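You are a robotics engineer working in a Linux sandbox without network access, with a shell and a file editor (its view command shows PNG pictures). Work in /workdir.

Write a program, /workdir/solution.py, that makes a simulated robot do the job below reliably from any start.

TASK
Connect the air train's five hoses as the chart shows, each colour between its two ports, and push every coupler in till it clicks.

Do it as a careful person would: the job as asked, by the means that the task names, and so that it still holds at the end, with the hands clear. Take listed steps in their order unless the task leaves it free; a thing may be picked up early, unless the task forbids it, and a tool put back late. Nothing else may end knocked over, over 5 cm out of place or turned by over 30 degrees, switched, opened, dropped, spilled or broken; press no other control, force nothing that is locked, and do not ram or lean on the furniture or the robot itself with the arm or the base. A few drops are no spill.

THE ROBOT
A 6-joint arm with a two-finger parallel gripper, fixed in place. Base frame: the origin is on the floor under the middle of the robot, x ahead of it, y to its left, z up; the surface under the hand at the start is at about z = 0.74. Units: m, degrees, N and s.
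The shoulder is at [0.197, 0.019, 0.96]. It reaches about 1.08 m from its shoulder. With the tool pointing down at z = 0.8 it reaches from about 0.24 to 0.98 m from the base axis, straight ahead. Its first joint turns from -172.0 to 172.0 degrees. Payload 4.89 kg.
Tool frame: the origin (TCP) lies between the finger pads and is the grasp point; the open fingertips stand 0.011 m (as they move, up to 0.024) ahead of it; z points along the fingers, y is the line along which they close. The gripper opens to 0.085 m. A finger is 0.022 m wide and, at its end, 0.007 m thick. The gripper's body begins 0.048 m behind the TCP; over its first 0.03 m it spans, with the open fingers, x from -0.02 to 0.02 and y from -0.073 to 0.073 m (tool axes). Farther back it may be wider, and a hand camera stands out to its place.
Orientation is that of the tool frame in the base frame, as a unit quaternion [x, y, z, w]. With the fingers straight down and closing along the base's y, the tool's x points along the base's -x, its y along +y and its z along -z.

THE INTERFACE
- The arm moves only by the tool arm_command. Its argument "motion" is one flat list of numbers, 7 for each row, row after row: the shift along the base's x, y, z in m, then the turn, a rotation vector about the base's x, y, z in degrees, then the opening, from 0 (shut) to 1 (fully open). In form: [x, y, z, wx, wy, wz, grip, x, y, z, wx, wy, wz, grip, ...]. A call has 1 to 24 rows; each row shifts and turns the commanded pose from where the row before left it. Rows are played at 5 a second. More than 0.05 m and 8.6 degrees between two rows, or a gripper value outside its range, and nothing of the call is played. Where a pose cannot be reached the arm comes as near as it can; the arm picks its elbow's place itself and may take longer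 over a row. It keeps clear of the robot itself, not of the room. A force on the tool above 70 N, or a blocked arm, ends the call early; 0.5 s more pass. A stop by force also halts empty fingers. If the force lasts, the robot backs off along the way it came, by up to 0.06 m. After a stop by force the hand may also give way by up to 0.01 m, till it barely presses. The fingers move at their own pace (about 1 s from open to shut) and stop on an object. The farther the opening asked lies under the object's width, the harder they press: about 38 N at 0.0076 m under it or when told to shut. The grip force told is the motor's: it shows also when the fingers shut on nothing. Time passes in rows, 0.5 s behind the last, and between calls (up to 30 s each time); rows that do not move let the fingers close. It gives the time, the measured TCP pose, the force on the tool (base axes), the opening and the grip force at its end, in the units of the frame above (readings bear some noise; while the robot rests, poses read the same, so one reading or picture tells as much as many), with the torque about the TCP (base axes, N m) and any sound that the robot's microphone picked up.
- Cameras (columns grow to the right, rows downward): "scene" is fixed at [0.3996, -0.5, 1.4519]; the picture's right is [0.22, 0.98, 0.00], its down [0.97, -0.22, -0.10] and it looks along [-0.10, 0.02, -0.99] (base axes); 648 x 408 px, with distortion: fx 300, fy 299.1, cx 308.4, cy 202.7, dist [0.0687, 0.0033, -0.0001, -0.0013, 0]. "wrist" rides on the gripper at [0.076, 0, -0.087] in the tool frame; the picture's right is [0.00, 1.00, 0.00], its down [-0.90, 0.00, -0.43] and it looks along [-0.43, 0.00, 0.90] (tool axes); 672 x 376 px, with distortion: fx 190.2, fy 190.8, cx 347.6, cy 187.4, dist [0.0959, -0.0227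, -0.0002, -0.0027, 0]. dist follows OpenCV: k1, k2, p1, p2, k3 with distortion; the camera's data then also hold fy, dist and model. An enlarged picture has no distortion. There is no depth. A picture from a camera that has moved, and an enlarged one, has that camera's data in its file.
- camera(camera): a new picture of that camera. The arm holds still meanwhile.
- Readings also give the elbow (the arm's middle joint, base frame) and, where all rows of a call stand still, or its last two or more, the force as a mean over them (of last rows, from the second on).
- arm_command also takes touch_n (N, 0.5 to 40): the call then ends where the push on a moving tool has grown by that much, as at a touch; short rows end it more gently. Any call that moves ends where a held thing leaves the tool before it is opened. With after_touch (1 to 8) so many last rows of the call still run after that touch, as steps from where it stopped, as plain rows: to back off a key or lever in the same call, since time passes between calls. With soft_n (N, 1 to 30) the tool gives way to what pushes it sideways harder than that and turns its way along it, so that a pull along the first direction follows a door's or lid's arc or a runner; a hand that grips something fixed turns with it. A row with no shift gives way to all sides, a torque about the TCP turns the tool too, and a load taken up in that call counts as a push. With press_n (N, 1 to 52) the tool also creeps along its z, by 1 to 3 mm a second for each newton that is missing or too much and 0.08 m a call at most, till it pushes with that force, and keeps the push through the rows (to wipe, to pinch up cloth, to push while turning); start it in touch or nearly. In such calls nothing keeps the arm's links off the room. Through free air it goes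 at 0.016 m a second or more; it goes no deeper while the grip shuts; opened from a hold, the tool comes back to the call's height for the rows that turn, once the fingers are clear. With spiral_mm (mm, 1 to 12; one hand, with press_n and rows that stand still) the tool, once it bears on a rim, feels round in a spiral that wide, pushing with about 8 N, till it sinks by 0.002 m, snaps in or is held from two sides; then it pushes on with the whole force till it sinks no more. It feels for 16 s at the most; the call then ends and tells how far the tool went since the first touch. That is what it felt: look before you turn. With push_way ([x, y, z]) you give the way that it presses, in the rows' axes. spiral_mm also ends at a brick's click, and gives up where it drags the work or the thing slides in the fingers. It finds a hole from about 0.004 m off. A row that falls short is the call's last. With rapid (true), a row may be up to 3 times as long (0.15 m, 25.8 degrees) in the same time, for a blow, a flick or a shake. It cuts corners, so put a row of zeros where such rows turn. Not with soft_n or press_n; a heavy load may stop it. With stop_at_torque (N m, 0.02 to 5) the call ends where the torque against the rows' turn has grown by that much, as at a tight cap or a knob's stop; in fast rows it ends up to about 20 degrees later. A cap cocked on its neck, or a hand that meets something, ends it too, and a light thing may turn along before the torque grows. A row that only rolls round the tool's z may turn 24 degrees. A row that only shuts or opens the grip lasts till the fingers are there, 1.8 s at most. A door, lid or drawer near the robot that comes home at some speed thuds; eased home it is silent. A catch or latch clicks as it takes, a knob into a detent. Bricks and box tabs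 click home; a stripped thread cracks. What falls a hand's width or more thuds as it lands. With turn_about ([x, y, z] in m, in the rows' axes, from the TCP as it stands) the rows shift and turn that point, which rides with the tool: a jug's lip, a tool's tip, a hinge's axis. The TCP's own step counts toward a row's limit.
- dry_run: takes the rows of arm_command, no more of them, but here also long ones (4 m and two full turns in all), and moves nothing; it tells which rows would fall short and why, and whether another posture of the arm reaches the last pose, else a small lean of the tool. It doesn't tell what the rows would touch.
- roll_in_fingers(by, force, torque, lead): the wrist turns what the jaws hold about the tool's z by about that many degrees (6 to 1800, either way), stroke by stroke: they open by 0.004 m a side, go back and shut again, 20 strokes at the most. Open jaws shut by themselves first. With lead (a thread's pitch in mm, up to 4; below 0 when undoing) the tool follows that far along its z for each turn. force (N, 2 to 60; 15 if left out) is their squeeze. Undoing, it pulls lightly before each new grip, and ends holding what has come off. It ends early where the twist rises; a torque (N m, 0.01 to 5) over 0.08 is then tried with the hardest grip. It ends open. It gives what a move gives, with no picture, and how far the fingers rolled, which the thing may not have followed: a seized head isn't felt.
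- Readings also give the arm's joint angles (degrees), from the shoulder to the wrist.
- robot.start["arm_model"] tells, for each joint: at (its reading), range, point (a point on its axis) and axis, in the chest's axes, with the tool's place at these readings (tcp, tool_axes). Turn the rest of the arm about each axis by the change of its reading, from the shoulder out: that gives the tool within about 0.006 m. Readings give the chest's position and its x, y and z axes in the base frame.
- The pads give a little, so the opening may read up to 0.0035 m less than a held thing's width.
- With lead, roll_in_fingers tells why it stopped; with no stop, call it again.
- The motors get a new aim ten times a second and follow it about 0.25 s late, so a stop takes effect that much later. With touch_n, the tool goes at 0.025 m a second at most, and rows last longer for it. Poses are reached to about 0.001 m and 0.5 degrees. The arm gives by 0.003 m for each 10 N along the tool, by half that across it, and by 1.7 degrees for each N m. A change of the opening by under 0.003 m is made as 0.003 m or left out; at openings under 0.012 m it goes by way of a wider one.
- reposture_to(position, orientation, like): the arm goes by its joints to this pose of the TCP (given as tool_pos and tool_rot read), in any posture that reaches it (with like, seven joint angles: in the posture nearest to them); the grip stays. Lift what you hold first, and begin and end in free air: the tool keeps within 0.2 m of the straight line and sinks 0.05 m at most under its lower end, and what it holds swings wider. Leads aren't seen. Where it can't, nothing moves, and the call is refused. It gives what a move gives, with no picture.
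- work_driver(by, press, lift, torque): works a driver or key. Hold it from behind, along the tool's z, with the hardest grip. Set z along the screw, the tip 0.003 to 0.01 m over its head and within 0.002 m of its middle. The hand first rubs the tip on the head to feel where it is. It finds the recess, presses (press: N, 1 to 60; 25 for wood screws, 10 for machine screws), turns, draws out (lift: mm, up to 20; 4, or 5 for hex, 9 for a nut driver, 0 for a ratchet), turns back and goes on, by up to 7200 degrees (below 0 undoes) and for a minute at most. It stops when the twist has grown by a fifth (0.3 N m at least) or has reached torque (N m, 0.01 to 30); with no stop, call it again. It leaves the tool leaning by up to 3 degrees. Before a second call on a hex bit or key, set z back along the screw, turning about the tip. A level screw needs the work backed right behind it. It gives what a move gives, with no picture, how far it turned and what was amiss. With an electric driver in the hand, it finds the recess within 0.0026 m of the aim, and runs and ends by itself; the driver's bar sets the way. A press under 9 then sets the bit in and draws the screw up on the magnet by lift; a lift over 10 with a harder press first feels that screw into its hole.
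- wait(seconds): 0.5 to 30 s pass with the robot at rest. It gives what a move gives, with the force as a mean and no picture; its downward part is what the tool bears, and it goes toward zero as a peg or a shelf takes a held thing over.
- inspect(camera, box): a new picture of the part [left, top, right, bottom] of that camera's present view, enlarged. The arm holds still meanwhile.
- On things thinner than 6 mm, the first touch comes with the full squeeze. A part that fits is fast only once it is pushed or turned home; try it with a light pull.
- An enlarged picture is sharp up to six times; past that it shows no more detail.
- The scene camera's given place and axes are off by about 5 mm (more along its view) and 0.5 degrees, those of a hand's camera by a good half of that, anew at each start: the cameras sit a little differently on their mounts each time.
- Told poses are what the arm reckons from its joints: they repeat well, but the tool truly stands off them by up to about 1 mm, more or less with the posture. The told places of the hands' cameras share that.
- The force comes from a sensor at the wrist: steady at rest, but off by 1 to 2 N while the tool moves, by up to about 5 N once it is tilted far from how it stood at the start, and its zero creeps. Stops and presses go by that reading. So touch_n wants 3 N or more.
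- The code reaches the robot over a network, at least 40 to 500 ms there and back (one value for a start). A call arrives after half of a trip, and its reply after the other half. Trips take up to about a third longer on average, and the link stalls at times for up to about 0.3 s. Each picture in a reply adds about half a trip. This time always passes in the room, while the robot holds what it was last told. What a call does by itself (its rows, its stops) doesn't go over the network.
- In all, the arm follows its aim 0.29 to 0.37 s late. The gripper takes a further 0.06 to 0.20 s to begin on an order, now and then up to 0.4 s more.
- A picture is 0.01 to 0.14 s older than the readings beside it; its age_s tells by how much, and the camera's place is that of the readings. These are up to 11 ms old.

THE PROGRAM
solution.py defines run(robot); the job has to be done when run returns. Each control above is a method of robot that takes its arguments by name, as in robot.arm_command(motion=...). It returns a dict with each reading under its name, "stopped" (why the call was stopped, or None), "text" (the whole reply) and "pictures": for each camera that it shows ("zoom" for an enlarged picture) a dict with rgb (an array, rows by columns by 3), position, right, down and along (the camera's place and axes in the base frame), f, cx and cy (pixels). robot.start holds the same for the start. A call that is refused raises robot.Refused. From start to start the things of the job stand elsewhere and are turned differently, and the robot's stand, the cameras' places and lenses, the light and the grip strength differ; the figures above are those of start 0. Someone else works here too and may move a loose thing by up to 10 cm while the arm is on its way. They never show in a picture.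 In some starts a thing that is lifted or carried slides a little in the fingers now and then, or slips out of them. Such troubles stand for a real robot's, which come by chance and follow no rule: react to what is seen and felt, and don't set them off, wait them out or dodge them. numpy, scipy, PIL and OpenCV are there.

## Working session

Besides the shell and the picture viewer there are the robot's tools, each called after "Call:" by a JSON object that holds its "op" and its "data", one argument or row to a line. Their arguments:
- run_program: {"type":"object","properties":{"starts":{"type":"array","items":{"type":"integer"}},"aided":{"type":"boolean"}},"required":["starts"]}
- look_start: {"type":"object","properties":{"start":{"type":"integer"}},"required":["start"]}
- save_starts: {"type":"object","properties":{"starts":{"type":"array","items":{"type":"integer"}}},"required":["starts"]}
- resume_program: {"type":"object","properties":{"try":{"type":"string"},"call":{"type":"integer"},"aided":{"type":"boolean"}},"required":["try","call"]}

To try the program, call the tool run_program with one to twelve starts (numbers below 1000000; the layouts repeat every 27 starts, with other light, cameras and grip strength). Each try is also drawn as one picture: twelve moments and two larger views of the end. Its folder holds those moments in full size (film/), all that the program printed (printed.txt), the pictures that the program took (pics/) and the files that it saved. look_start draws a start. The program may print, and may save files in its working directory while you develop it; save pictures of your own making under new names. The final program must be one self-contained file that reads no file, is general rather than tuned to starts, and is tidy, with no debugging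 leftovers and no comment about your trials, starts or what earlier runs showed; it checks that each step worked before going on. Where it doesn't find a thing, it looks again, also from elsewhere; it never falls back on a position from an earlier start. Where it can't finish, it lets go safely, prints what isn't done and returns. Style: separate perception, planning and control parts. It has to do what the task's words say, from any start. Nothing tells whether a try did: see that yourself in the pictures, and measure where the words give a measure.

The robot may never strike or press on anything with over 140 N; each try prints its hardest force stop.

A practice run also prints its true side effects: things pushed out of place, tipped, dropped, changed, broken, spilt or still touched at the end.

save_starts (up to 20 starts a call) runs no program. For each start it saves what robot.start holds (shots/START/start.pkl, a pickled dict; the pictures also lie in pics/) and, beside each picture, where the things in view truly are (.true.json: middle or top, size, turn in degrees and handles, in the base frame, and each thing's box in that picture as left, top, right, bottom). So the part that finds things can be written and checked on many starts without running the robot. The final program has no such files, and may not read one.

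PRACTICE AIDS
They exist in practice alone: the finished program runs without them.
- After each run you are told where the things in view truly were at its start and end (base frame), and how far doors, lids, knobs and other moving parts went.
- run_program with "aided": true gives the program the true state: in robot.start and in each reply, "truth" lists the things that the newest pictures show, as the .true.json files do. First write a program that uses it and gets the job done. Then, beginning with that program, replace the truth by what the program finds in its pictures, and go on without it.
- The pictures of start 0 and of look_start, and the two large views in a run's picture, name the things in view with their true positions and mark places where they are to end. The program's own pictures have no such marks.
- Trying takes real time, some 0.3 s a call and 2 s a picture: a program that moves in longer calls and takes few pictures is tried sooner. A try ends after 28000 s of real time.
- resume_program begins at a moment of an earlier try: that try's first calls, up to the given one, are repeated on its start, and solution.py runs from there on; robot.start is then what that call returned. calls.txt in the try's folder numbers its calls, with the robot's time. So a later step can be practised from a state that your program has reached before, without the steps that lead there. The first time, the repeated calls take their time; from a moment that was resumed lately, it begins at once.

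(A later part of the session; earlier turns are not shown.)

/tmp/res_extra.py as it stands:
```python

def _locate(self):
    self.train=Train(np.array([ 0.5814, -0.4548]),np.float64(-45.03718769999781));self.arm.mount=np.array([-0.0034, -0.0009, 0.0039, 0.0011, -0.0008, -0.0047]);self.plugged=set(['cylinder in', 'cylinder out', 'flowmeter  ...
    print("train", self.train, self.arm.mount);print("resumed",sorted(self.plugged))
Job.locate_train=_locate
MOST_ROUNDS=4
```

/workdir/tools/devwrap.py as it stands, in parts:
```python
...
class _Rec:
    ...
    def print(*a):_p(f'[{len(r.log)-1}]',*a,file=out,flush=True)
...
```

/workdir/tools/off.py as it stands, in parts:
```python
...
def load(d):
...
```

```bash
cd /workdir && cat src/20_map.py src/25_fit.py src/40_arm.py
```

```text
class BenchMap:
    """The paints lying on a part of the bench, seen straight from above in the train's axes."""
    LEVEL = BENCH_Z + 0.006

    def __init__(self, views, train, ahead, left, cell=0.001):
        self.train, self.cell, self.eye = train, cell, views[0].origin
        self.corner = np.array([ahead[0], left[0]])
        rows, columns = np.meshgrid(np.arange(*ahead, cell), np.arange(*left, cell), indexing="ij")
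        local = np.stack([rows, columns, np.full_like(rows, self.LEVEL)], axis=-1)
        points = train.place(0, 0, 0) + local @ train.axes.T
        self.seen = np.zeros(rows.shape, bool)
        self.paint = {colour: np.zeros(rows.shape, np.float32) for colour in CHART}
        for view in views:
            fresh = view.shows(points) & ~self.seen & (rows < 0.008)
            for colour, layer in self.paint.items():
                layer[fresh] = view.sample(view.colours[colour], points)[fresh]
            self.seen |= fresh
        self.paint["black"][rows < 0.006 - BENCH_DEPTH] = 0.0
        self.taken = np.clip(sum(self.paint.values()), 0.0, 1.0)

    def cells(self, points):
        return ((points[..., :2] - self.train.middle) @ self.train.axes[:2, :2] - self.corner) / self.cell

    def read(self, layer, points):
        """The layer's values at these points (x, y, ...) of the room."""
        return ndimage.map_coordinates(layer, np.moveaxis(self.cells(points), -1, 0), order=1, output=np.float32)

    def cast(self, points, z):
        """Where things at these points (x, y, ...) and this height show on the map."""
        return self.eye[:2] + (points[..., :2] - self.eye[:2]) * (self.eye[2] - self.LEVEL) / (self.eye[2] - z)

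    def point(self, row, column):
        return self.train.place(*(self.corner + self.cell * np.array([row, column])), BENCH_Z + SLEEVE[2])


def patch(along, across, step=0.002):
    """Points (along, across) that fill a rectangle."""
    spans = [np.linspace(low, high, max(2, round((high - low) / step) + 1)) for low, high in (along, across)]
    return np.stack(np.meshgrid(*spans), axis=-1).reshape(-1, 2)


def both_sides(points):
    return np.vstack([points, points * [1, -1]])


def laid_out(points, centres, headings):
    """Points (along, across) put at each of the centres and headings."""
    angle = np.radians(headings)[..., None]
    along, across = points.T
    return np.asarray(centres)[..., None, :2] + np.stack(
        [along * np.cos(angle) - across * np.sin(angle), along * np.sin(angle) + across * np.cos(angle)], axis=-1)


def coupler_scores(bench, colour, centres, headings):
    """How well couplers of this colour at these places fit the map (about 1 at best)."""
    own, brass = bench.paint[colour], bench.paint["yellow"]
    others = np.clip(bench.taken - own - (brass if colour != "yellow" else 0), 0.0, 1.0)

    def share(layer, points):
        return bench.read(layer, laid_out(points, centres, headings)).mean(axis=-1)

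    def shown(layer, points):
        return share(layer, points) + 0.6 * share(others, points)

    sleeve = patch((-0.010, 0.010), (-0.006, 0.006), 0.003)
    nose = patch((0.018, 0.025), (-0.002, 0.002))
    tail = patch((-0.0185, -0.0165), (-0.002, 0.002))
    hose = patch((-0.034, -0.026), (-0.001, 0.001))
    beside = both_sides(np.vstack([patch((0.019, 0.027), (0.0075, 0.0085)), patch((-0.028, -0.020), (0.008, 0.009)),
                                   patch((-0.008, 0.008), (0.0115, 0.0125), 0.004)]))
    beyond = patch((0.033, 0.037), (-0.002, 0.002))
    score = (0.45 * shown(own, sleeve) + 0.3 * shown(brass, nose) + 0.1 * shown(brass, tail)
             + 0.15 * shown(own, hose) - 0.25 * share(own, beside)
             - (0.3 if colour == "yellow" else 0.05) * share(own, beyond))
    if colour != "yellow":
        score -= 0.2 * share(brass, hose) + 0.2 * share(brass, beyond) * share(brass, beside)
    return score * (share(own, sleeve) > 0.4) * (share(brass, nose) + share(brass, tail) > 0.3)


def find_couplers(bench, colour, least):
    """The couplers of one colour that lie on the map, the surest first."""
    width = ndimage.uniform_filter(bench.paint[colour], round(0.013 / bench.cell))
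    near_brass = ndimage.maximum_filter(bench.paint["yellow"], round(0.04 / bench.cell)) > 0.5
    stride = round(0.002 / bench.cell)
    cells = np.argwhere(((width > 0.5) & near_brass)[::stride, ::stride]) * stride
    if not len(cells):
        return []
    centres = np.array([bench.point(*cell) for cell in cells])
    headings = np.arange(0.0, 360.0, 7.5)
    scores = coupler_scores(bench, colour, centres[:, None], headings[None])
    found = []
    while scores.max() > least:
        index, turn = np.unravel_index(scores.argmax(), scores.shape)
        best = Coupler(colour, centres[index], headings[turn], score=float(scores.max()))
        found.append(best)
        along, across = ((centres - best.centre) @ np.column_stack([best.axis, np.cross(UP, best.axis)])).T
        scores[(np.abs(along) < 0.026) & (np.abs(across) < 0.012)] = 0.0
    return found


TRAIL_STEP = 0.005


def trace_hose(bench, coupler, length):
    """Follow a hose on the map from its coupler's tail, also where other things cross it."""
    own = ndimage.gaussian_filter(bench.paint[coupler.colour], 0.0015 / bench.cell)
    guide = own + 0.5 * np.clip(bench.taken - bench.paint[coupler.colour], 0.0, 1.0)
    feeler = patch((0.003, 0.018), (-0.001, 0.001), 0.003)
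    turns = np.arange(-32.0, 33.0, 4.0)
    trail, heading, hidden = [coupler.at(TAIL[0])], coupler.heading + 180.0, 0
    while len(trail) * TRAIL_STEP < length and hidden < 8:
        support = bench.read(guide, laid_out(feeler, trail[-1], heading + turns)).mean(axis=-1)
        if support.max() < 0.3:
            break
        heading += turns[np.argmax(support - 0.003 * np.abs(turns))]
        trail.append(trail[-1] + TRAIL_STEP * direction(heading))
        hidden = 0 if bench.read(own, trail[-1][None])[0] > 0.4 else hidden + 1
    return np.array(trail[:len(trail) - hidden])


def lying_over(bench, coupler, length):
    """The colours that cross over a coupler or over this much of its hose."""
    line = np.vstack([np.linspace(coupler.at(0.01), coupler.at(-0.01), 5), trace_hose(bench, coupler, length)[2:]])
    hidden = bench.read(bench.paint[coupler.colour], line) < 0.3
    return {colour for colour, layer in bench.paint.items() if np.any(hidden & (bench.read(layer, line) > 0.7))}


def follow_from_port(bench, colour, port):
    """The loose end of a hose that sits in this port, from where its trail on the map ends:
    the coupler as it would lie there, and the trail back from it."""
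    sleeve = bench.train.port(port) - SLEEVE[1] * bench.train.axes[:, 0]
    plugged = Coupler(colour, np.append(bench.cast(sleeve, PORT_Z), BENCH_Z + SLEEVE[2]), bench.train.heading)
    trail = trace_hose(bench, plugged, HOSE_LENGTH)[::-1]
    if len(trail) < 10:
        return None, trail
    heading = heading_of(trail[0] - trail[5])
    rest = HOSE_LENGTH - TRAIL_STEP * len(trail) - TAIL[0]
    return Coupler(colour, trail[0] + rest * direction(heading), heading), trail


def snapped(bench, colour, trail):
    """A trail from another map, set on the hose as this map shows it."""
    own = ndimage.gaussian_filter(bench.paint[colour], 0.002 / bench.cell)
    across = unit(np.cross(UP, np.gradient(trail, axis=0)))
    asides = np.arange(-0.016, 0.0161, 0.0005)
    support = bench.read(own, trail[:, None] + asides[:, None] * across[:, None])
    best = np.argmax(ndimage.gaussian_filter1d(support, 1.0, axis=0) - 8.0 * np.abs(asides), axis=1)
    return trail + asides[best, None] * across


def find_obstacles(bench, coupler, trail):
    """Where the map shows something other than this coupler and this stretch of its hose.
    The shadows that line things don't count."""
    def band(line, radius):
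        mask = np.zeros(bench.seen.shape, np.uint8)
        cells = np.round(bench.cells(np.array(line))[:, ::-1]).astype(np.int32)
        return cv2.polylines(mask, [cells], False, 1, round(2 * (radius + 0.0025) / bench.cell)) > 0

    tail, sleeve, nose = [band([coupler.at(start + 0.002), coupler.at(end - 0.002)], radius)
                          for start, end, radius in (TAIL, SLEEVE, NOSE)]
    own = tail | sleeve | nose | band(trail, HOSE_RADIUS)
    lining = ndimage.distance_transform_edt(bench.taken - bench.paint["black"] < 0.5) * bench.cell < 0.003
    excused = dict.fromkeys(CHART, False) | {"yellow": tail | nose, "black": own | lining}
    excused[coupler.colour] = excused[coupler.colour] | own
    things = np.any([(layer > 0.55) > excused[colour] for colour, layer in bench.paint.items()], axis=0) | ~bench.seen
    return ndimage.binary_opening(things, np.ones((4, 4))).astype(np.uint8)


def silhouette_depths(origin, rays, coupler, parts):
    """How far inside the outline of each part (a cylinder on the coupler's axis) each ray passes."""
    offset = origin - coupler.centre
    cosine = rays @ coupler.axis
    sine = np.sqrt(np.maximum(1.0 - cosine ** 2, 1e-4))
    aside = np.abs(np.cross(rays, coupler.axis) @ offset) / sine
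    along = offset @ coupler.axis + cosine * (cosine * (offset @ coupler.axis) - rays @ offset) / sine ** 2
    depths = []
    for start, end, radius in parts:
        chord = np.sqrt(np.maximum(radius ** 2 - aside ** 2, 0.0)) * np.abs(cosine)
        depths.append(np.minimum(radius - aside, chord + sine * np.minimum(along - start, end - along)))
    return depths


class CouplerModel:
    """Compares the pixels round a coupler with what a coupler in a given pose would show.
    `port` is the (mouth, heading) of a port near by, whose brass mustn't be taken for the coupler's."""
    PARTS = [(-0.034, TAIL[0], HOSE_RADIUS), TAIL, SLEEVE, NOSE]

    def __init__(self, view, near, margin, port=None):
        self.colour = near.colour
        self.origin = view.origin
        distance = (near.centre - view.origin) @ view.axes[:, 2]
        stride = max(1, round(0.0005 * view.focal / distance))
        self.pixel_mm = 1000 * stride * distance / view.focal
        pixels = np.stack(np.meshgrid(*[np.arange(0, size, stride) for size in view.size]), axis=-1).reshape(-1, 2)
        rays = view.rays(pixels.astype(float))
        inside = np.max(silhouette_depths(self.origin, rays, near, self.PARTS[1:]), axis=0) > -margin
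        off_port = np.ones(len(rays), bool)
        if port is not None:
            off_port = silhouette_depths(self.origin, rays, Coupler("", *port), [(0.0, 0.014, 0.013)])[0] < 0
            between_pads = silhouette_depths(self.origin, rays, near, [(-0.1, 0.1, 0.006)])[0] > 0
            inside &= off_port & between_pads | (near.colour != "yellow")
        self.rays, self.brass_counts, (columns, rows) = rays[inside], off_port[inside], pixels[inside].T
        paints = {colour: layer[rows, columns] for colour, layer in view.colours.items()}
        self.brass = cv2.morphologyEx(view.colours["yellow"], cv2.MORPH_CLOSE, np.ones((5, 5)))[rows, columns]
        self.own = paints[near.colour]
        self.open = 1.0 - np.clip(sum(paints[colour] for colour in ("red", "green", "blue")
                                      if colour != near.colour), 0.0, 1.0) * 0.7

    def drawn(self, coupler, blur, swell):
        """How much paint and how much brass each pixel would show."""
        depths = silhouette_depths(self.origin, self.rays, coupler, self.PARTS)
        eye = (self.origin - coupler.centre) @ coupler.axis
        paint, brass, free = 0.0, 0.0, 1.0
        for part, depth in sorted(zip(self.PARTS, depths), key=lambda pair: abs(eye - np.mean(pair[0][:2]))):
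            cover = free * expit((depth + swell) / blur)
            free = free - cover
            paint, brass = (paint, brass + cover) if part in (TAIL, NOSE) else (paint + cover, brass)
        return paint, brass

    def errors(self, coupler, blur, swell=0.0):
        paint, brass = self.drawn(coupler, blur, swell)
        if self.colour == "yellow":
            errors = [paint + brass - self.brass]
        elif self.colour == "black":
            errors = [(brass - self.brass) * self.brass_counts, 0.5 * paint * (1.0 - self.own)]
        else:
            errors = [(brass - self.brass) * self.brass_counts, paint - self.own]
        return (np.array(errors) * self.open).ravel() * self.pixel_mm

    def agreement(self, coupler):
        """The share of the coupler that shows as it should."""
        paint, brass = self.drawn(coupler, 0.0003, 0.0)
        paint_seen = np.sum(paint * self.own) / max(np.sum(paint), 1.0)
        brass = brass * self.brass_counts
        brass_seen = np.sum(brass * self.brass) / max(np.sum(brass), 1.0)
        return float(min(paint_seen + 0.15, brass_seen)) * (np.sum(paint) * self.pixel_mm ** 2 > 150)


def nudged(coupler, change):
    """The coupler shifted (along, to the left, up) and turned (heading, pitch).
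    A pitched coupler has rocked on to an edge of its sleeve, which raises it."""
    along, left, up, heading, pitch = change[:5]
    up = up + SLEEVE[1] * np.sin(np.radians(np.hypot(pitch, 1.0) - 1.0))
    shift = along * direction(coupler.heading) + left * direction(coupler.heading + 90.0) + up * UP
    return replace(coupler, centre=coupler.centre + shift,
                   heading=coupler.heading + heading, pitch=coupler.pitch + pitch)


def fit_coupler(view, guess, spread, starts=((0, 0, 0, 0, 0),), port=None):
    """Refine a coupler's pose in a close view. `spread` tells how far each of the five
    figures of nudged() may be off, `starts` where to begin. Its score is its agreement."""
    spread, starts = np.append(spread, 0.0003), np.array(starts, float)
    model = CouplerModel(view, guess, 0.005 + np.abs(starts[:, :3]).max(), port)
    if len(model.rays) < 100:
        return replace(guess, score=0.0)
    costs = [np.sum(model.errors(nudged(guess, start), 0.001) ** 2) + np.sum((start / spread[:5]) ** 2)
             for start in starts]
    scaled = np.append(starts[np.argmin(costs)], 0.0) / spread
    for blur, margin in ((0.0008, 0.004), (0.0003, 0.002)):
        model = CouplerModel(view, nudged(guess, scaled * spread), margin, port)

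        def misfit(step):
            change = (scaled + step) * spread
            return np.append(model.errors(nudged(guess, change), blur, change[5]), scaled + step)

        scaled = scaled + least_squares(misfit, np.zeros(6), max_nfev=25).x
    fitted = nudged(guess, scaled * spread)
    return replace(fitted, score=model.agreement(fitted))


def fit_lying(view, guess):
    return fit_coupler(view, guess, (0.005, 0.003, 0.0005, 6.0, 1.0))


def fit_held(view, guess, port):
    starts = [(along, 0, 0, 0, pitch) for along in np.arange(-0.009, 0.0121, 0.003) for pitch in range(-20, 11, 5)]
    return fit_coupler(view, guess, (0.005, 0.0015, 0.0003, 0.7, 8.0), starts, port)


def port_state(view, train, name, colour):
    """'empty', 'home', 'partly in' or 'unclear'."""
    if find_bore(view, train, name, 0.004) is not None:
        return "empty"
    home = Coupler(colour, train.port(name) - SLEEVE[1] * train.axes[:, 0], train.heading)
    fitted = fit_coupler(view, home, (0.006, 0.001, 0.0003, 2.0, 1.0),
                         [(-out, 0, 0, 0, 0) for out in np.arange(0, 0.013, 0.002)], (train.port(name), train.heading))
    out = (home.centre - fitted.centre) @ train.axes[:, 0]
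    print("   port", name, round(out * 1e3, 1), round(fitted.score, 2))  # DEV
    if fitted.score < 0.5:
        return "unclear"
    return "home" if out < 0.0022 else "partly in"


# ----------------------------------------------------------------------------
# 4. Control
# ----------------------------------------------------------------------------

class Trouble(Exception):
    """A step didn't work; the job looks again and goes on from what it sees."""


class Arm:
    """Moves the hand between poses, takes its pictures and keeps what was heard."""

    def __init__(self, robot):
        self.robot = robot
        self.reading = robot.start
        self.sounds = []
        self.mount = np.zeros(6)
        self.grip = min(robot.start["finger_gap"] / FULL_OPENING, 1.0)
        self.pose = self.measured()

    def measured(self):
        axes = Rotation.from_quat(self.reading["tool_rot"]).as_matrix()
        return Pose.of(np.array(self.reading["tool_pos"]), axes)

    @property
    def gap(self):
        return self.reading["finger_gap"]

    @property
    def holding(self):
        return self.grip == 0.0 and self.gap > 0.003

    @property
    def force(self):
        return np.array(self.reading.get("mean force", self.reading["contact_force"]))

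    def _listen(self, reply):
        if reply.get("heard"):
            self.sounds.append(str(reply["heard"]))
        return reply

    def heard(self, sound, since=0):
        return any(sound in noise for noise in self.sounds[since:])

    def _play(self, rows, **options):
        motion = [float(value) for row in rows for value in row]
        self.reading = self._listen(self.robot.arm_command(motion=motion, **options))
        if self.reading["stopped"]:
            self.pose = self.measured()
        return not self.reading["stopped"]

    def move(self, *goals, step=0.04, turn=8.0, settle=0, **options):
        """Go through the poses. False where the arm was stopped or ends off the last one."""
        for attempt in range(2):
            path = [self.pose]
            for goal in goals[-1:] if attempt else goals:
                path += path[-1].way_to(goal, step, turn)
            path += [path[-1]] * settle
            while len(path) > 1:
                part, path = path[:25], path[24:]
                rows = [[*(b.position - a.position),
                         *Rotation.from_matrix(b.axes @ a.axes.T).as_rotvec(degrees=True), self.grip]
                        for a, b in zip(part, part[1:])]
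                self.pose = part[-1]
                if not self._play(rows, **options):
                    return False
            there = self.measured()
            off = np.linalg.norm(there.position - self.pose.position)
            askew = np.degrees(Rotation.from_matrix(there.axes @ self.pose.axes.T).magnitude())
            if off < 0.0028 + 0.0004 * np.linalg.norm(self.force) and askew < 1.5:
                return True
            print("   off", round(off * 1e3, 1), round(askew, 1), self.force, self.reading["joint angles"])  # DEV
            self.pose = there
            if np.linalg.norm(self.force) > 8.0:
                break
        return False

    def set_gap(self, gap):
        self.grip = gap / FULL_OPENING
        self._play([[0.0] * 6 + [self.grip]])

    def spread(self, gap, force):
        """Open the fingers while their tips bear on what is under them."""
        grips = [self.grip] * 2 + [*np.linspace(self.grip, gap / FULL_OPENING, 7)]
        self._play([[0.0] * 6 + [grip] for grip in grips], press_n=force)
        self.grip, self.pose = grips[-1], self.measured()

    def press_in(self, way, force, search):
        """Feel for a bore within `search` and push into it."""
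        self._play([[0.0] * 6 + [self.grip]], press_n=force, spiral_mm=search * 1000,
                   push_way=[float(value) for value in way])
        self.pose = self.measured()

    def look(self, zoom, u=0.517, v=0.5):
        """An enlarged view round the point (u, v), given as shares of the hand camera's picture."""
        height, width = self.robot.start["pictures"]["wrist"]["rgb"].shape[:2]
        half = 0.5 / zoom
        u, v = np.clip([u, v], half, 1 - half)
        box = [round(value) for value in
               (width * (u - half), height * (v - half), width * (u + half), height * (v + half))]
        reply = self._listen(self.robot.inspect(camera="wrist", box=box))
        return View(reply["pictures"]["zoom"], self.mount)

    def look_at(self, point, zoom):
        """An enlarged view round a point in the room."""
        lens = self.robot.start["pictures"]["wrist"]
        start_axes = Rotation.from_quat(self.robot.start["tool_rot"]).as_matrix()
        in_tool = (point - self.pose.position) @ self.pose.axes - CAMERA_IN_TOOL
        right, down, depth = (start_axes @ in_tool) @ np.column_stack([lens["right"], lens["down"], lens["along"]])
        height, width = lens["rgb"].shape[:2]
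        return self.look(zoom, (lens["cx"] + lens["f"] * right / depth) / width,
                         (lens["cy"] + lens["f"] * down / depth) / height)
```

```bash
cd /workdir && cat tools/lg.sh tools/seq.py tools/res.py tools/off.py tools/build.sh; tools/lg.sh runs/017_start14 runs/017_start20 runs/017_start3
```

```text
#!/bin/bash
# compact log
for d in "$@"; do echo "== $d"; grep -v -e '] train' -e ' off ' -e 'short -\?[01]\.' -e 'under$' $d/log.txt | sed -E -e 's/Trying again: (the )?/!/' -e 's/ +/ /g' -e 's/\[ /[/g' -e 's/ \]/]/g' -e "s/'//g" -e 's/ it sank and.*//' -e 's/ 0.76[0-9]*\]/]/' -e 's/ was \[[^]]*\] [-0-9.]+//' -e 's/push \[snap\] .*/OK/' -e 's/held \[([-0-9.]+) [^]]*\]/h \1/' -e 's/([0-9]\.[0-9]{2})[0-9]+/\1/g' | awk '/\] (end|lost)/{printf "\n%s",$0;next}{sub(/^\[[0-9]+\]/,"");printf " |%s",$0}END{print ""}' | sed -E 's/\] end /] /; s/ \| port [a-z ]+ -?[01]\.[0-9] 0\.[5-9][0-9]*//g'; done
# usage: seq.py run out.png cols [first last]  : ortho pictures of every survey
import sys,re;sys.path.insert(0,'/workdir/tools')
from off import *
exec(source())
d=sys.argv[1];log=load(d)
t=open(f'{d}/log.txt').read()
m=re.search(r'middle=array\(\[(.*?)\]\), heading=np.float64\((.*?)\)\) \[(.*?)\]',t)
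train=Train(np.array(eval(m[1])),float(m[2]));mount=np.array(m[3].split(),float)
ends={int(a):b for a,b in re.findall(r'\[(\d+)\] end (\w+ [a-z ]+)',t)}
lo,hi=(int(sys.argv[4]),int(sys.argv[5])) if len(sys.argv)>4 else (0,9999)
ims=[]
for i,lab in ends.items():
    if not lo<=i<=hi: continue
    vs=[View(log[k][2]['pictures']['zoom'],mount) for k in (i-1,i)]
    a,l=np.meshgrid(np.arange(0.02,-0.40,-0.002),np.arange(0.5,-0.55,-0.002),indexing='ij')
    P=train.place(0,0,0)+np.stack([a,l,a*0+0.746],-1)@train.axes.T
    im=np.zeros(a.shape+(3,),np.uint8)
    for v in vs[::-1]:
        s=v.shows(P);im[s]=v.sample(v.picture['rgb'],P)[s]
    im=np.ascontiguousarray(im[:,:,::-1]);cv2.putText(im,f'{i} next: {lab}',(3,200),0,0.45,(0,0,255),1)
    ims.append(im)
c=int(sys.argv[3])
while len(ims)%c: ims.append(ims[0]*0)
cv2.imwrite(sys.argv[2],np.vstack([np.hstack(ims[k:k+c]) for k in range(0,len(ims),c)]))
# usage: res.py run call [rounds] [extra.py] : dev build that resumes with that run's train and the ports truly plugged at that call
import sys,re,pickle,subprocess,os;sys.path.insert(0,'/workdir/tools')
from off import *
exec(source())
d='runs/'+sys.argv[1];call=int(sys.argv[2])
t=open(f'{d}/log.txt').read()
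m=re.search(r'middle=array\(\[(.*?)\]\), heading=np.float64\((.*?)\)\) \[(.*?)\]',t)
pl=set();cur=None
for line in t.splitlines():
    mm=re.match(r'\[(\d+)\] (.*)',line)
    if not mm or int(mm[1])>call: continue
    e=re.match(r'end \w+ ([a-z ]+?) \[',mm[2])
    if e: cur=e[1]
    if mm[2].startswith('resumed'): pl=set(eval(mm[2][8:]))
    if "push ['snap']" in mm[2]: pl.add(cur)
x=f'''
def _locate(self):
    self.train=Train(np.array([{m[1]}]),np.float64({m[2]}));self.arm.mount=np.array({[float(v) for v in m[3].split()]});self.plugged=set({sorted(pl)})
    print("train", self.train, self.arm.mount);print("resumed",sorted(self.plugged))
Job.locate_train=_locate
MOST_ROUNDS={sys.argv[3] if len(sys.argv)>3 else 24}
'''
if len(sys.argv)>4: x+=open(sys.argv[4]).read()
open('/tmp/res_extra.py','w').write(x);subprocess.run(['tools/build.sh','/tmp/res_extra.py']);print(sorted(pl))
import pickle,glob,sys,os,cv2,numpy as np
sys.path.insert(0,'/workdir/tools');from mont import mont
np.set_printoptions(precision=4,suppress=True,linewidth=200)
def source(): return ''.join(open(f).read() for f in sorted(glob.glob('/workdir/src/*.py')))
def load(d):
    log=pickle.load(open(f'{d}/rec.pkl','rb'))
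    files=sorted(f for f in glob.glob(f'{d}/pics/*_zoom.png'))
    n=sum(1 for _,_,o in log if 'zoom' in o.get('pictures',{}))
    files=files[len(files)-n:];k=0
    for name,kw,o in log:
        for c,p in o.get('pictures',{}).items():
            if c=='zoom':p['rgb']=cv2.imread(files[k])[:,:,::-1].copy();p['file']=files[k];k+=1
            elif os.path.exists(f'{d}/pics/000_{c}.png'):p['rgb']=cv2.imread(f'{d}/pics/000_{c}.png')[:,:,::-1].copy()
    return log
def zooms(log): return [(i,o['pictures']['zoom']) for i,(n,kw,o) in enumerate(log) if 'zoom' in o.get('pictures',{})]
PAL={'red':(255,0,0),'yellow':(255,230,0),'green':(0,200,0),'blue':(0,60,255),'black':(0,0,0)}
def paint(maps):
    im=np.full(maps['red'].shape+(3,),255.)
    for k,c in PAL.items(): im+=maps[k][...,None]*(np.array(c)-255)
    return np.clip(im,0,255).astype(np.uint8)
#!/bin/bash
cd /workdir
if [ "$1" = final ]; then cat src/*.py | grep -v '# DEV$' > solution.py; else cat src/*.py $1 tools/devwrap.py > solution.py; fi
python3 -m py_compile solution.py
== runs/017_start14

[15] green flowmeter out [-0.02 0.19] -83 0.91 rrbbggyykk | rake [-0.02 0.25]
[24] yellow oil trap in [-0.07 -0.09] 105 0.96 rrbbggyykk | direct 0.88 | h 0.9 10.1 0.93 | OK
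[40] yellow cylinder out [-0.01 -0.03] 7 0.94 rrbggykk | draw to [-0.07 -0.15] -23 | hose 9 [-0.07 -0.05]
[54] yellow cylinder out [-0.08 -0.15] -23 0.98 rrbbggykk | direct 0.87 | h -3.3 16.1 0.91 | OK
[70] green flowmeter out [-0.10 0.19] -98 0.92 rrbbggkk | tight 0.83 | short 13.1 | spread 3.7 | h -1. 13.4 0.7 | OK
[90] green cylinder in [-0.01 0.13] 22 0.9 rrbbgkk | draw to [-0.09 -0.11] -38 | hose 4 [-0.05 0.11]
[104] green cylinder in [-0.10 -0.12] -53 0.81 rrbbgkk | direct 0.75 | h -2.2 23.3 0.52 | OK
[120] blue drier out [-0.24 -0.00] 120 0.96 rbbkk | direct 0.77 | under yellow | h -3.3 13.0 0.66 | OK
[135] blue flowmeter in [-0.26 0.07] 90 0.97 rbkk | direct 0.77 | h -3.6 12.7 0.66 | OK
[150] red pump out [-0.07 0.01] -53 0.9 rkk | direct 0.81 | under green blue | h -1.5 13.1 0.69 | OK
[165] red drier in [-0.09 -0.01] -60 0.92 rkk | direct 0.82 | under green black blue | h -1.5 12.8 0.69 | OK
[180] black gas counter in [-0.17 -0.01] -105 0.89 kk | tight 0.89 | short 2.9 | under blue red | h -7.4 9.4 0.85 | !black coupler didnt go into gas counter in and was laid down.
[199] black gas counter in [-0.08 -0.00] -60 0.72 kk | direct 0.59 | under yellow blue | h -6.7 31.6 0.82 | !black coupler didnt go into gas counter in and was laid down.
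[218] black gas counter in [-0.16 -0.08] -23 0.67 kk | !no black coupler lies where one seemed to.
[225] black oil trap out [-0.21 -0.05] -98 0.63 kk | draw to [-0.27 -0.11] -110 | hose 3 [-0.21 -0.02]
[238] black gas counter in [-0.06 0.01] -53 0.6 kk | draw to [-0.09 0.24] 7 | hose 3 [-0.08 0.02] | gap 0.00 | !fingers closed on the wrong thing.
[249] black gas counter in [-0.05 0.00] -45 0.61 kk | draw to [-0.10 -0.00] -54 | hose 25 [-0.17 0.07]
[265] black oil trap out [-0.25 -0.15] -90 0.92 kk | tight 0.91 | under red | h -2.1 11.4 0.79 | OK
[280] black gas counter in [-0.09 0.06] 37 0.81 k | tight 0.73 | short 10.6 | spread 4.8 | short 11.8 | spread 5.5 | short 10.3 | spread 3.3 | short 9.0 | spread 2.3 | short 5.2 | spread 2.2 | !fingers came down on something.
[318] black gas counter in [-0.15 -0.07] 7 0.63 k | draw to [-0.22 0.08] 43 | !there is no room to take the black hose.
[327] black gas counter in [-0.06 0.07] 67 0.84 k | draw to [-0.16 0.17] 100 | !there is no room to take the black hose.
[336] black gas counter in [-0.06 0.07] 67 0.84 k | draw to [-0.16 0.17] 100 | !there is no room to take the black hose. | Not done: black to gas counter in. | cpu 47.6
== runs/017_start20

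[15] green flowmeter out [-0.09 0.05] -60 0.96 rrbbggyykk | direct 0.84 | h -3. 8.7 0.7 | OK
[30] green cylinder in [-0.17 -0.01] -90 0.95 rrbbgyykk | tight 0.86 | rise stopped 0.21 stopped in row 21: the force on the tool changed by as much as was asked; the commanded pose now lies on the rows line, as far along as the tool got | h -3.3 12.6 0.66 | OK
[45] black gas counter in [-0.17 -0.07] -98 0.76 rrbbyykk | tight 0.84 | short 15.8 | spread 11.4 | short 9.8 | spread 7.9 | short 9.1 | spread 6.2 | short 9.8 | spread 3.9 | short 12.4 | spread 4.3 | !fingers came down on something.
[77] black gas counter in [-0.17 -0.08] -113 0.82 rrbbyykk | draw to [-0.27 -0.01] -140 | hose 24 [-0.12 0.04]
[92] yellow cylinder out [-0.09 -0.07] 52 0.99 rrbbyykk | direct 0.87 | under green | h -2.5 16.1 0.91 | push [] [11.4 2.7 2.2] | h -2.5 15.6 0.93 | OK
[112] yellow oil trap in [-0.17 -0.08] 90 0.99 rrbbyk | direct 0.88 | h -2.5 13.4 0.92 | OK
[129] black gas counter in [-0.23 -0.00] -128 0.55 rrbkk | !no black coupler lies where one seemed to.
[136] red drier in [-0.14 -0.09] -68 0.66 rrbk | draw to [-0.19 -0.07] -77 | hose 3 [-0.15 -0.06]
[149] red pump out [-0.04 -0.02] -45 0.63 rrbk | draw to [-0.18 -0.06] -78 | hose 15 [-0.12 0.00]
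[163] red drier in [-0.15 0.06] 120 0.99 rrbk | direct 0.87 | under green | h -1.8 15.4 0.62 | OK
[181] red pump out [-0.17 -0.14] -60 0.58 rbk | !no red coupler lies where one seemed to.
[191] red pump out [-0.13 -0.16] 172 0.57 rbk | !no red coupler lies where one seemed to.
[206] red pump out [-0.12 -0.07] -98 0.58 rbk | !no red coupler lies where one seemed to.
[219] lost drier in 39 [-0.18 -0.07] | hose 3 [-0.18 -0.09]
[236] red pump out [-0.14 -0.17] 180 0.62 rbk | !no red coupler lies where one seemed to.
[248] red pump out [-0.14 -0.13] -105 0.61 rbk | !no red coupler lies where one seemed to.
[256] blue drier out [-0.27 -0.16] 67 0.84 bk | direct 0.77 | h -0.1 13.1 0.66 | OK
[271] blue flowmeter in [-0.23 -0.13] 120 0.77 bk | direct 0.78 | under yellow black | h -2.4 12.7 0.65 | OK
[286] red pump out [-0.12 -0.16] -173 0.59 rk | draw to [-0.14 -0.21] -164 | hose 4 [-0.09 -0.14]
[315] black oil trap out [-0.26 -0.03] -120 0.97 rrk | direct 0.84 | h -3.1 14.1 0.76 | OK
[331] black gas counter in [-0.13 -0.08] 120 0.63 rrk | !no black coupler lies where one seemed to.
[338] black gas counter in [-0.12 -0.11] -128 0.66 rrk | !no black coupler lies where one seemed to. | Not done: black to gas counter in, red to pump out, red to drier in. | cpu 44.8
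== runs/017_start3

[15] green cylinder in [-0.07 0.16] -120 0.92 rrbbggyykk | rake [-0.04 0.18]
[24] green cylinder in [-0.12 0.16] -112 0.91 rrbbggyykk | tight 0.86 | short 5.1 | spread 1.9 | h 0.7 11.0 0.75 | OK
[45] green flowmeter out [-0.07 0.03] 45 0.92 rrbgyykk | tight 0.77 | short 5.7 | spread 3.2 | h 1.1 20.5 0.68 | push [] [8. -0.1 2.5] | h -0.1 17.7 0.74 | push [] [9.4 -0.4 3.9] | h 0.1 16.8 0.75 | push [] [13.2 0.1 -0.1] | !green coupler didnt go into flowmeter out and was laid down.
[84] green flowmeter out [-0.19 0.07] 75 0.94 rrbgyykk | direct 0.82 | h -2.3 12.8 0.7 | OK
[99] red pump out [-0.1 -0.01] -90 0.96 rrbyykk | direct 0.83 | under green | h -1. 13.4 0.68 | OK
[114] red drier in [-0.12 -0.03] -75 0.91 rbyykk | direct 0.84 | under green | h -1. 12.7 0.71 | OK
[129] yellow cylinder out [-0.18 -0.01] 75 0.99 bbyykk | tight 0.89 | short 7.4 | spread 4.6 | under red | h -1.9 15.6 0.91 | OK
[150] yellow oil trap in [-0.06 0.09] 60 0.98 bbykk | draw to [-0.13 0.13] 78 | hose 42 [-0.20 -0.08]
[165] yellow oil trap in [-0.13 0.00] 53 0.88 ykk | sliding 0.51 0.08 | h -3.9 16.4 0.92 | OK
[185] black gas counter in [-0.27 0.07] -90 0.95 kk | direct 0.85 | h -0.4 11.8 0.77 | OK
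[200] black oil trap out [-0.04 0.32] 8 0.56 k | !no black coupler lies where one seemed to.
[213] lost gas counter in 62 [-0.32 0.32] | hose 3 [-0.30 0.31]
[233] black oil trap out [-0.09 0.17] 60 0.97 k | direct 0.84 | h -2.1 13.7 0.78 | OK | port oil trap in -2.2 0.92
[266] black gas counter in [-0.20 0.20] 98 0.74 k | direct 0.78 | under yellow | h -2.7 28.3 0.69 | OK | port oil trap in -2.0 0.92 | port oil trap in -2.1 0.93 | port oil trap in -2.1 0.93 | Not done: blue to flowmeter in, blue to drier out. | cpu 56.0
```

```bash
cd /workdir && python3 tools/seq.py runs/017_start20 /tmp/s20.png 3 0 170 && python3 tools/seq.py runs/017_start14 /tmp/s14.png 3 100 400
```

```text
(no output)
```

View /tmp/s20.png

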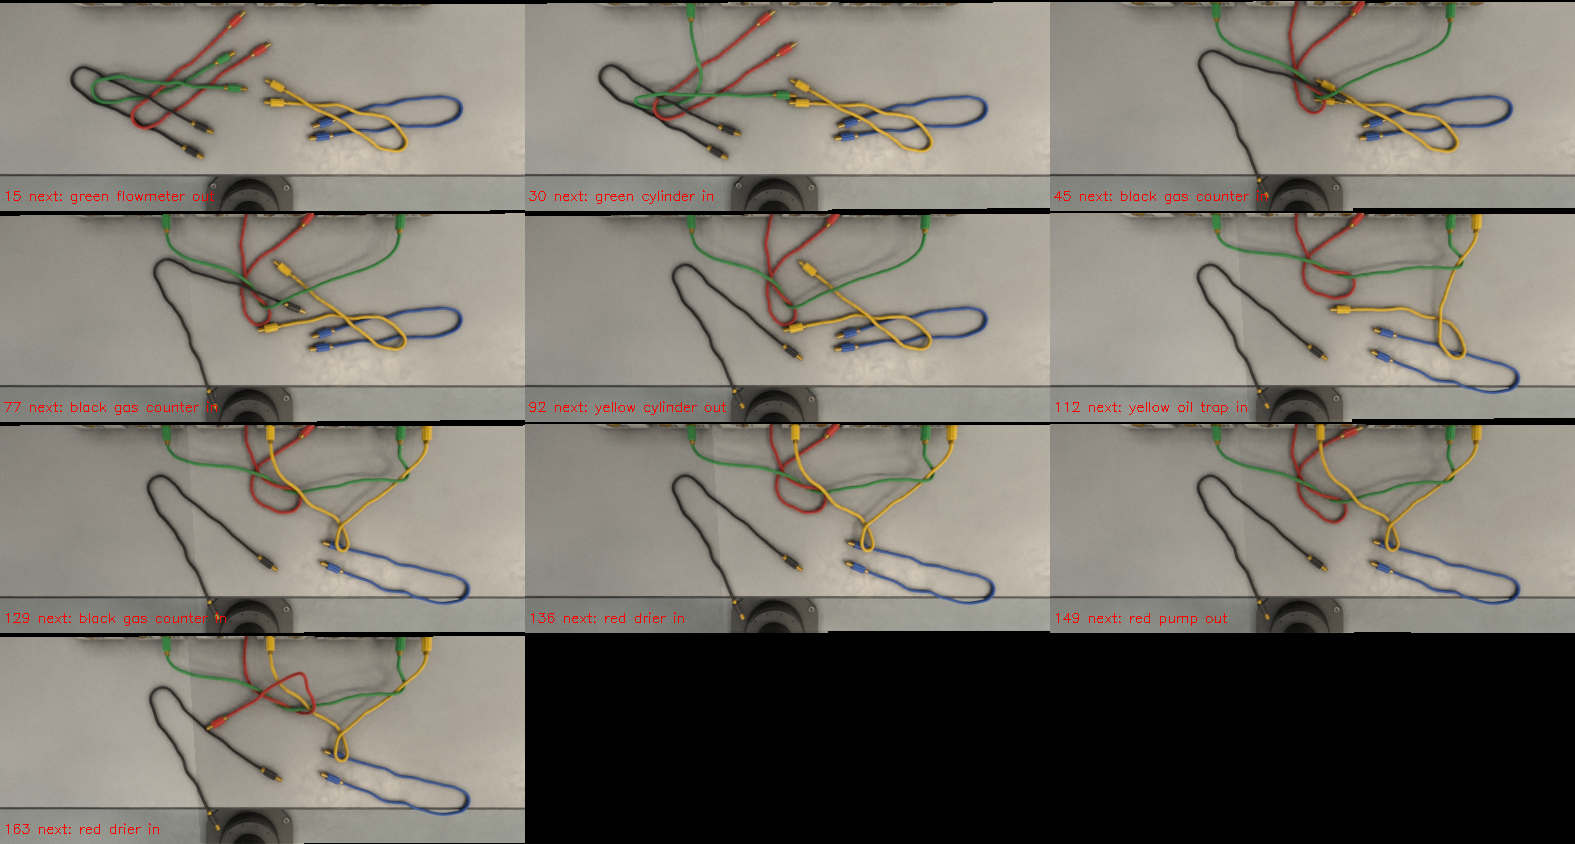

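View /tmp/s14.png

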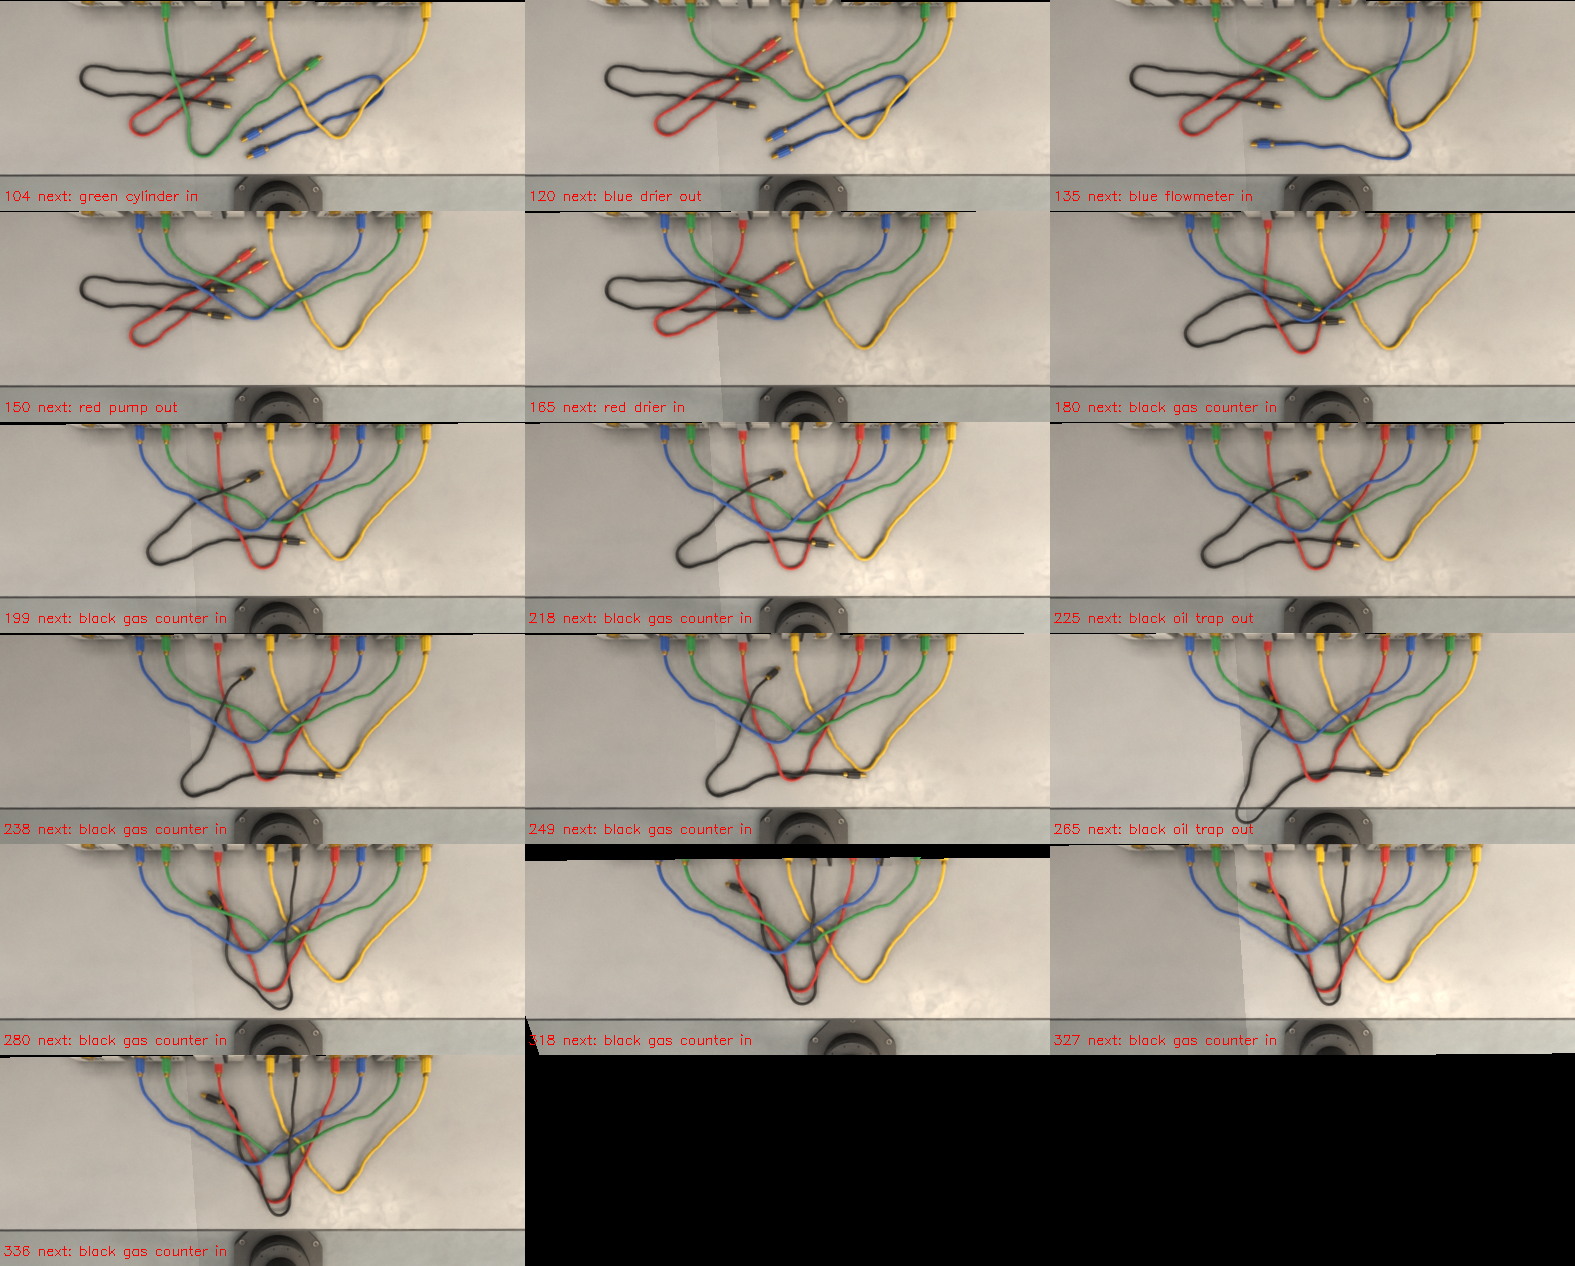

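```bash
cd /workdir && ls shots | tr '\n' ' '; ls shots/0 shots/0/pics; python3 -c "
import json,glob
f=glob.glob('shots/0/pics/*scene*.true.json')[0]
d=json.load(open(f));print(json.dumps(d)[:3500])"; ls runs | tr '\n' ' '; ls tools
```

```text
0 1 10 11 12 13 14 15 16 17 18 19 2 20 21 22 23 24 25 26 3 4 5 6 7 8 9 shots/0:
pics
start.pkl

shots/0/pics:
000_scene.json
000_scene.png
000_scene.true.json
000_wrist.json
000_wrist.png
000_wrist.true.json
{"time_s": 0.0, "things": [{"name": "red hose", "centre": [0.571, -0.2, 0.745], "corners": [[0.645, -0.1, 0.743], [0.47, -0.294, 0.747], [0.486, -0.303, 0.747], [0.668, -0.118, 0.743]], "top_z": 0.749, "box": [400, 245, 511, 319]}, {"name": "red coupler", "centre": [0.456, -0.31, 0.747], "size": [0.015, 0.015, 0.047], "yaw": -43.0, "tilt": 90, "foot_top_z": [0.74, 0.755], "box": [384, 234, 404, 247]}, {"name": "red coupler", "centre": [0.47, -0.318, 0.747], "size": [0.015, 0.015, 0.047], "yaw": -44.0, "tilt": 90, "foot_top_z": [0.74, 0.755], "box": [382, 241, 401, 255]}, {"name": "blue hose", "centre": [0.256, -0.474, 0.744], "corners": [[0.292, -0.341, 0.747], [0.196, -0.577, 0.743], [0.223, -0.594, 0.743], [0.331, -0.358, 0.747]], "top_z": 0.747, "box": [251, 155, 363, 194]}, {"name": "blue coupler", "centre": [0.301, -0.321, 0.747], "size": [0.015, 0.015, 0.047], "yaw": -24.0, "tilt": 90, "foot_top_z": [0.74, 0.755], "box": [362, 174, 383, 181]}, {"name": "blue coupler", "centre": [0.339, -0.338, 0.747], "size": [0.015, 0.015, 0.047], "yaw": 156.0, "tilt": 90, "foot_top_z": [0.74, 0.755], "box": [359, 190, 379, 199]}, {"name": "green hose", "centre": [0.613, -0.241, 0.745], "corners": [[0.655, -0.129, 0.748], [0.529, -0.352, 0.747], [0.563, -0.367, 0.747], [0.688, -0.147, 0.75]], "top_z": 0.75, "box": [381, 275, 504, 332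]}, {"name": "green coupler", "centre": [0.519, -0.371, 0.747], "size": [0.015, 0.015, 0.047], "yaw": -29.0, "tilt": 90, "foot_top_z": [0.74, 0.755], "box": [364, 270, 385, 279]}, {"name": "green coupler", "centre": [0.552, -0.386, 0.747], "size": [0.015, 0.015, 0.047], "yaw": -31.0, "tilt": 90, "foot_top_z": [0.74, 0.755], "box": [361, 285, 382, 295]}, {"name": "yellow hose", "centre": [0.283, -0.606, 0.744], "corners": [[0.17, -0.657, 0.743], [0.185, -0.68, 0.743], [0.413, -0.559, 0.747], [0.393, -0.522, 0.747]], "top_z": 0.747, "box": [213, 154, 298, 246]}, {"name": "yellow coupler", "centre": [0.412, -0.512, 0.747], "size": [0.015, 0.015, 0.047], "yaw": -63.0, "tilt": 90, "foot_top_z": [0.74, 0.755], "box": [296, 233, 312, 250]}, {"name": "yellow coupler", "centre": [0.432, -0.549, 0.747], "size": [0.015, 0.015, 0.047], "yaw": 120.0, "tilt": 90, "foot_top_z": [0.74, 0.755], "box": [282, 244, 298, 262]}, {"name": "black hose", "centre": [0.591, -0.044, 0.744], "corners": [[0.646, 0.063, 0.743], [0.496, -0.145, 0.747], [0.531, -0.169, 0.747], [0.676, 0.039, 0.743]], "top_z": 0.747, "box": [464, 242, 590, 309]}, {"name": "black coupler", "centre": [0.484, -0.163, 0.747], "size": [0.015, 0.015, 0.047], "yaw": 146.0, "tilt": 90, "foot_top_z": [0.74, 0.755], "box": [449, 234, 471, 244]}, {"name": "black coupler", "centre": [0.519, -0.187, 0.747], "size": [0.015, 0.015, 0.047], "yaw": -35.0, "tilt": 90, "foot_top_z": [0.74, 0.755], "box": [443, 251, 465, 262]}]}
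002_start1 004_start0 005_start0 006_start0 007_start0 008_start0 009_start0 010_start1 010_start14 010_start17 010_start19 010_start20 010_start25 010_start4 010_start8 011_start0 011_start5 011_start9 012_start9 013_start0 013_start12 013_start2 013_start3 013_start4 013_start5 013_start8 013_start9 014_start4 015_start4 016_start0 017_start0 017_start1 017_start12 017_start14 017_start2 017_start20 017_start21 017_start3 017_start4 017_start9 base.py
build.sh
devwrap.py
held.py
lg.sh
mont.py
off.py
res.py
seq.py
show.py
tri.py
tri2.py
```

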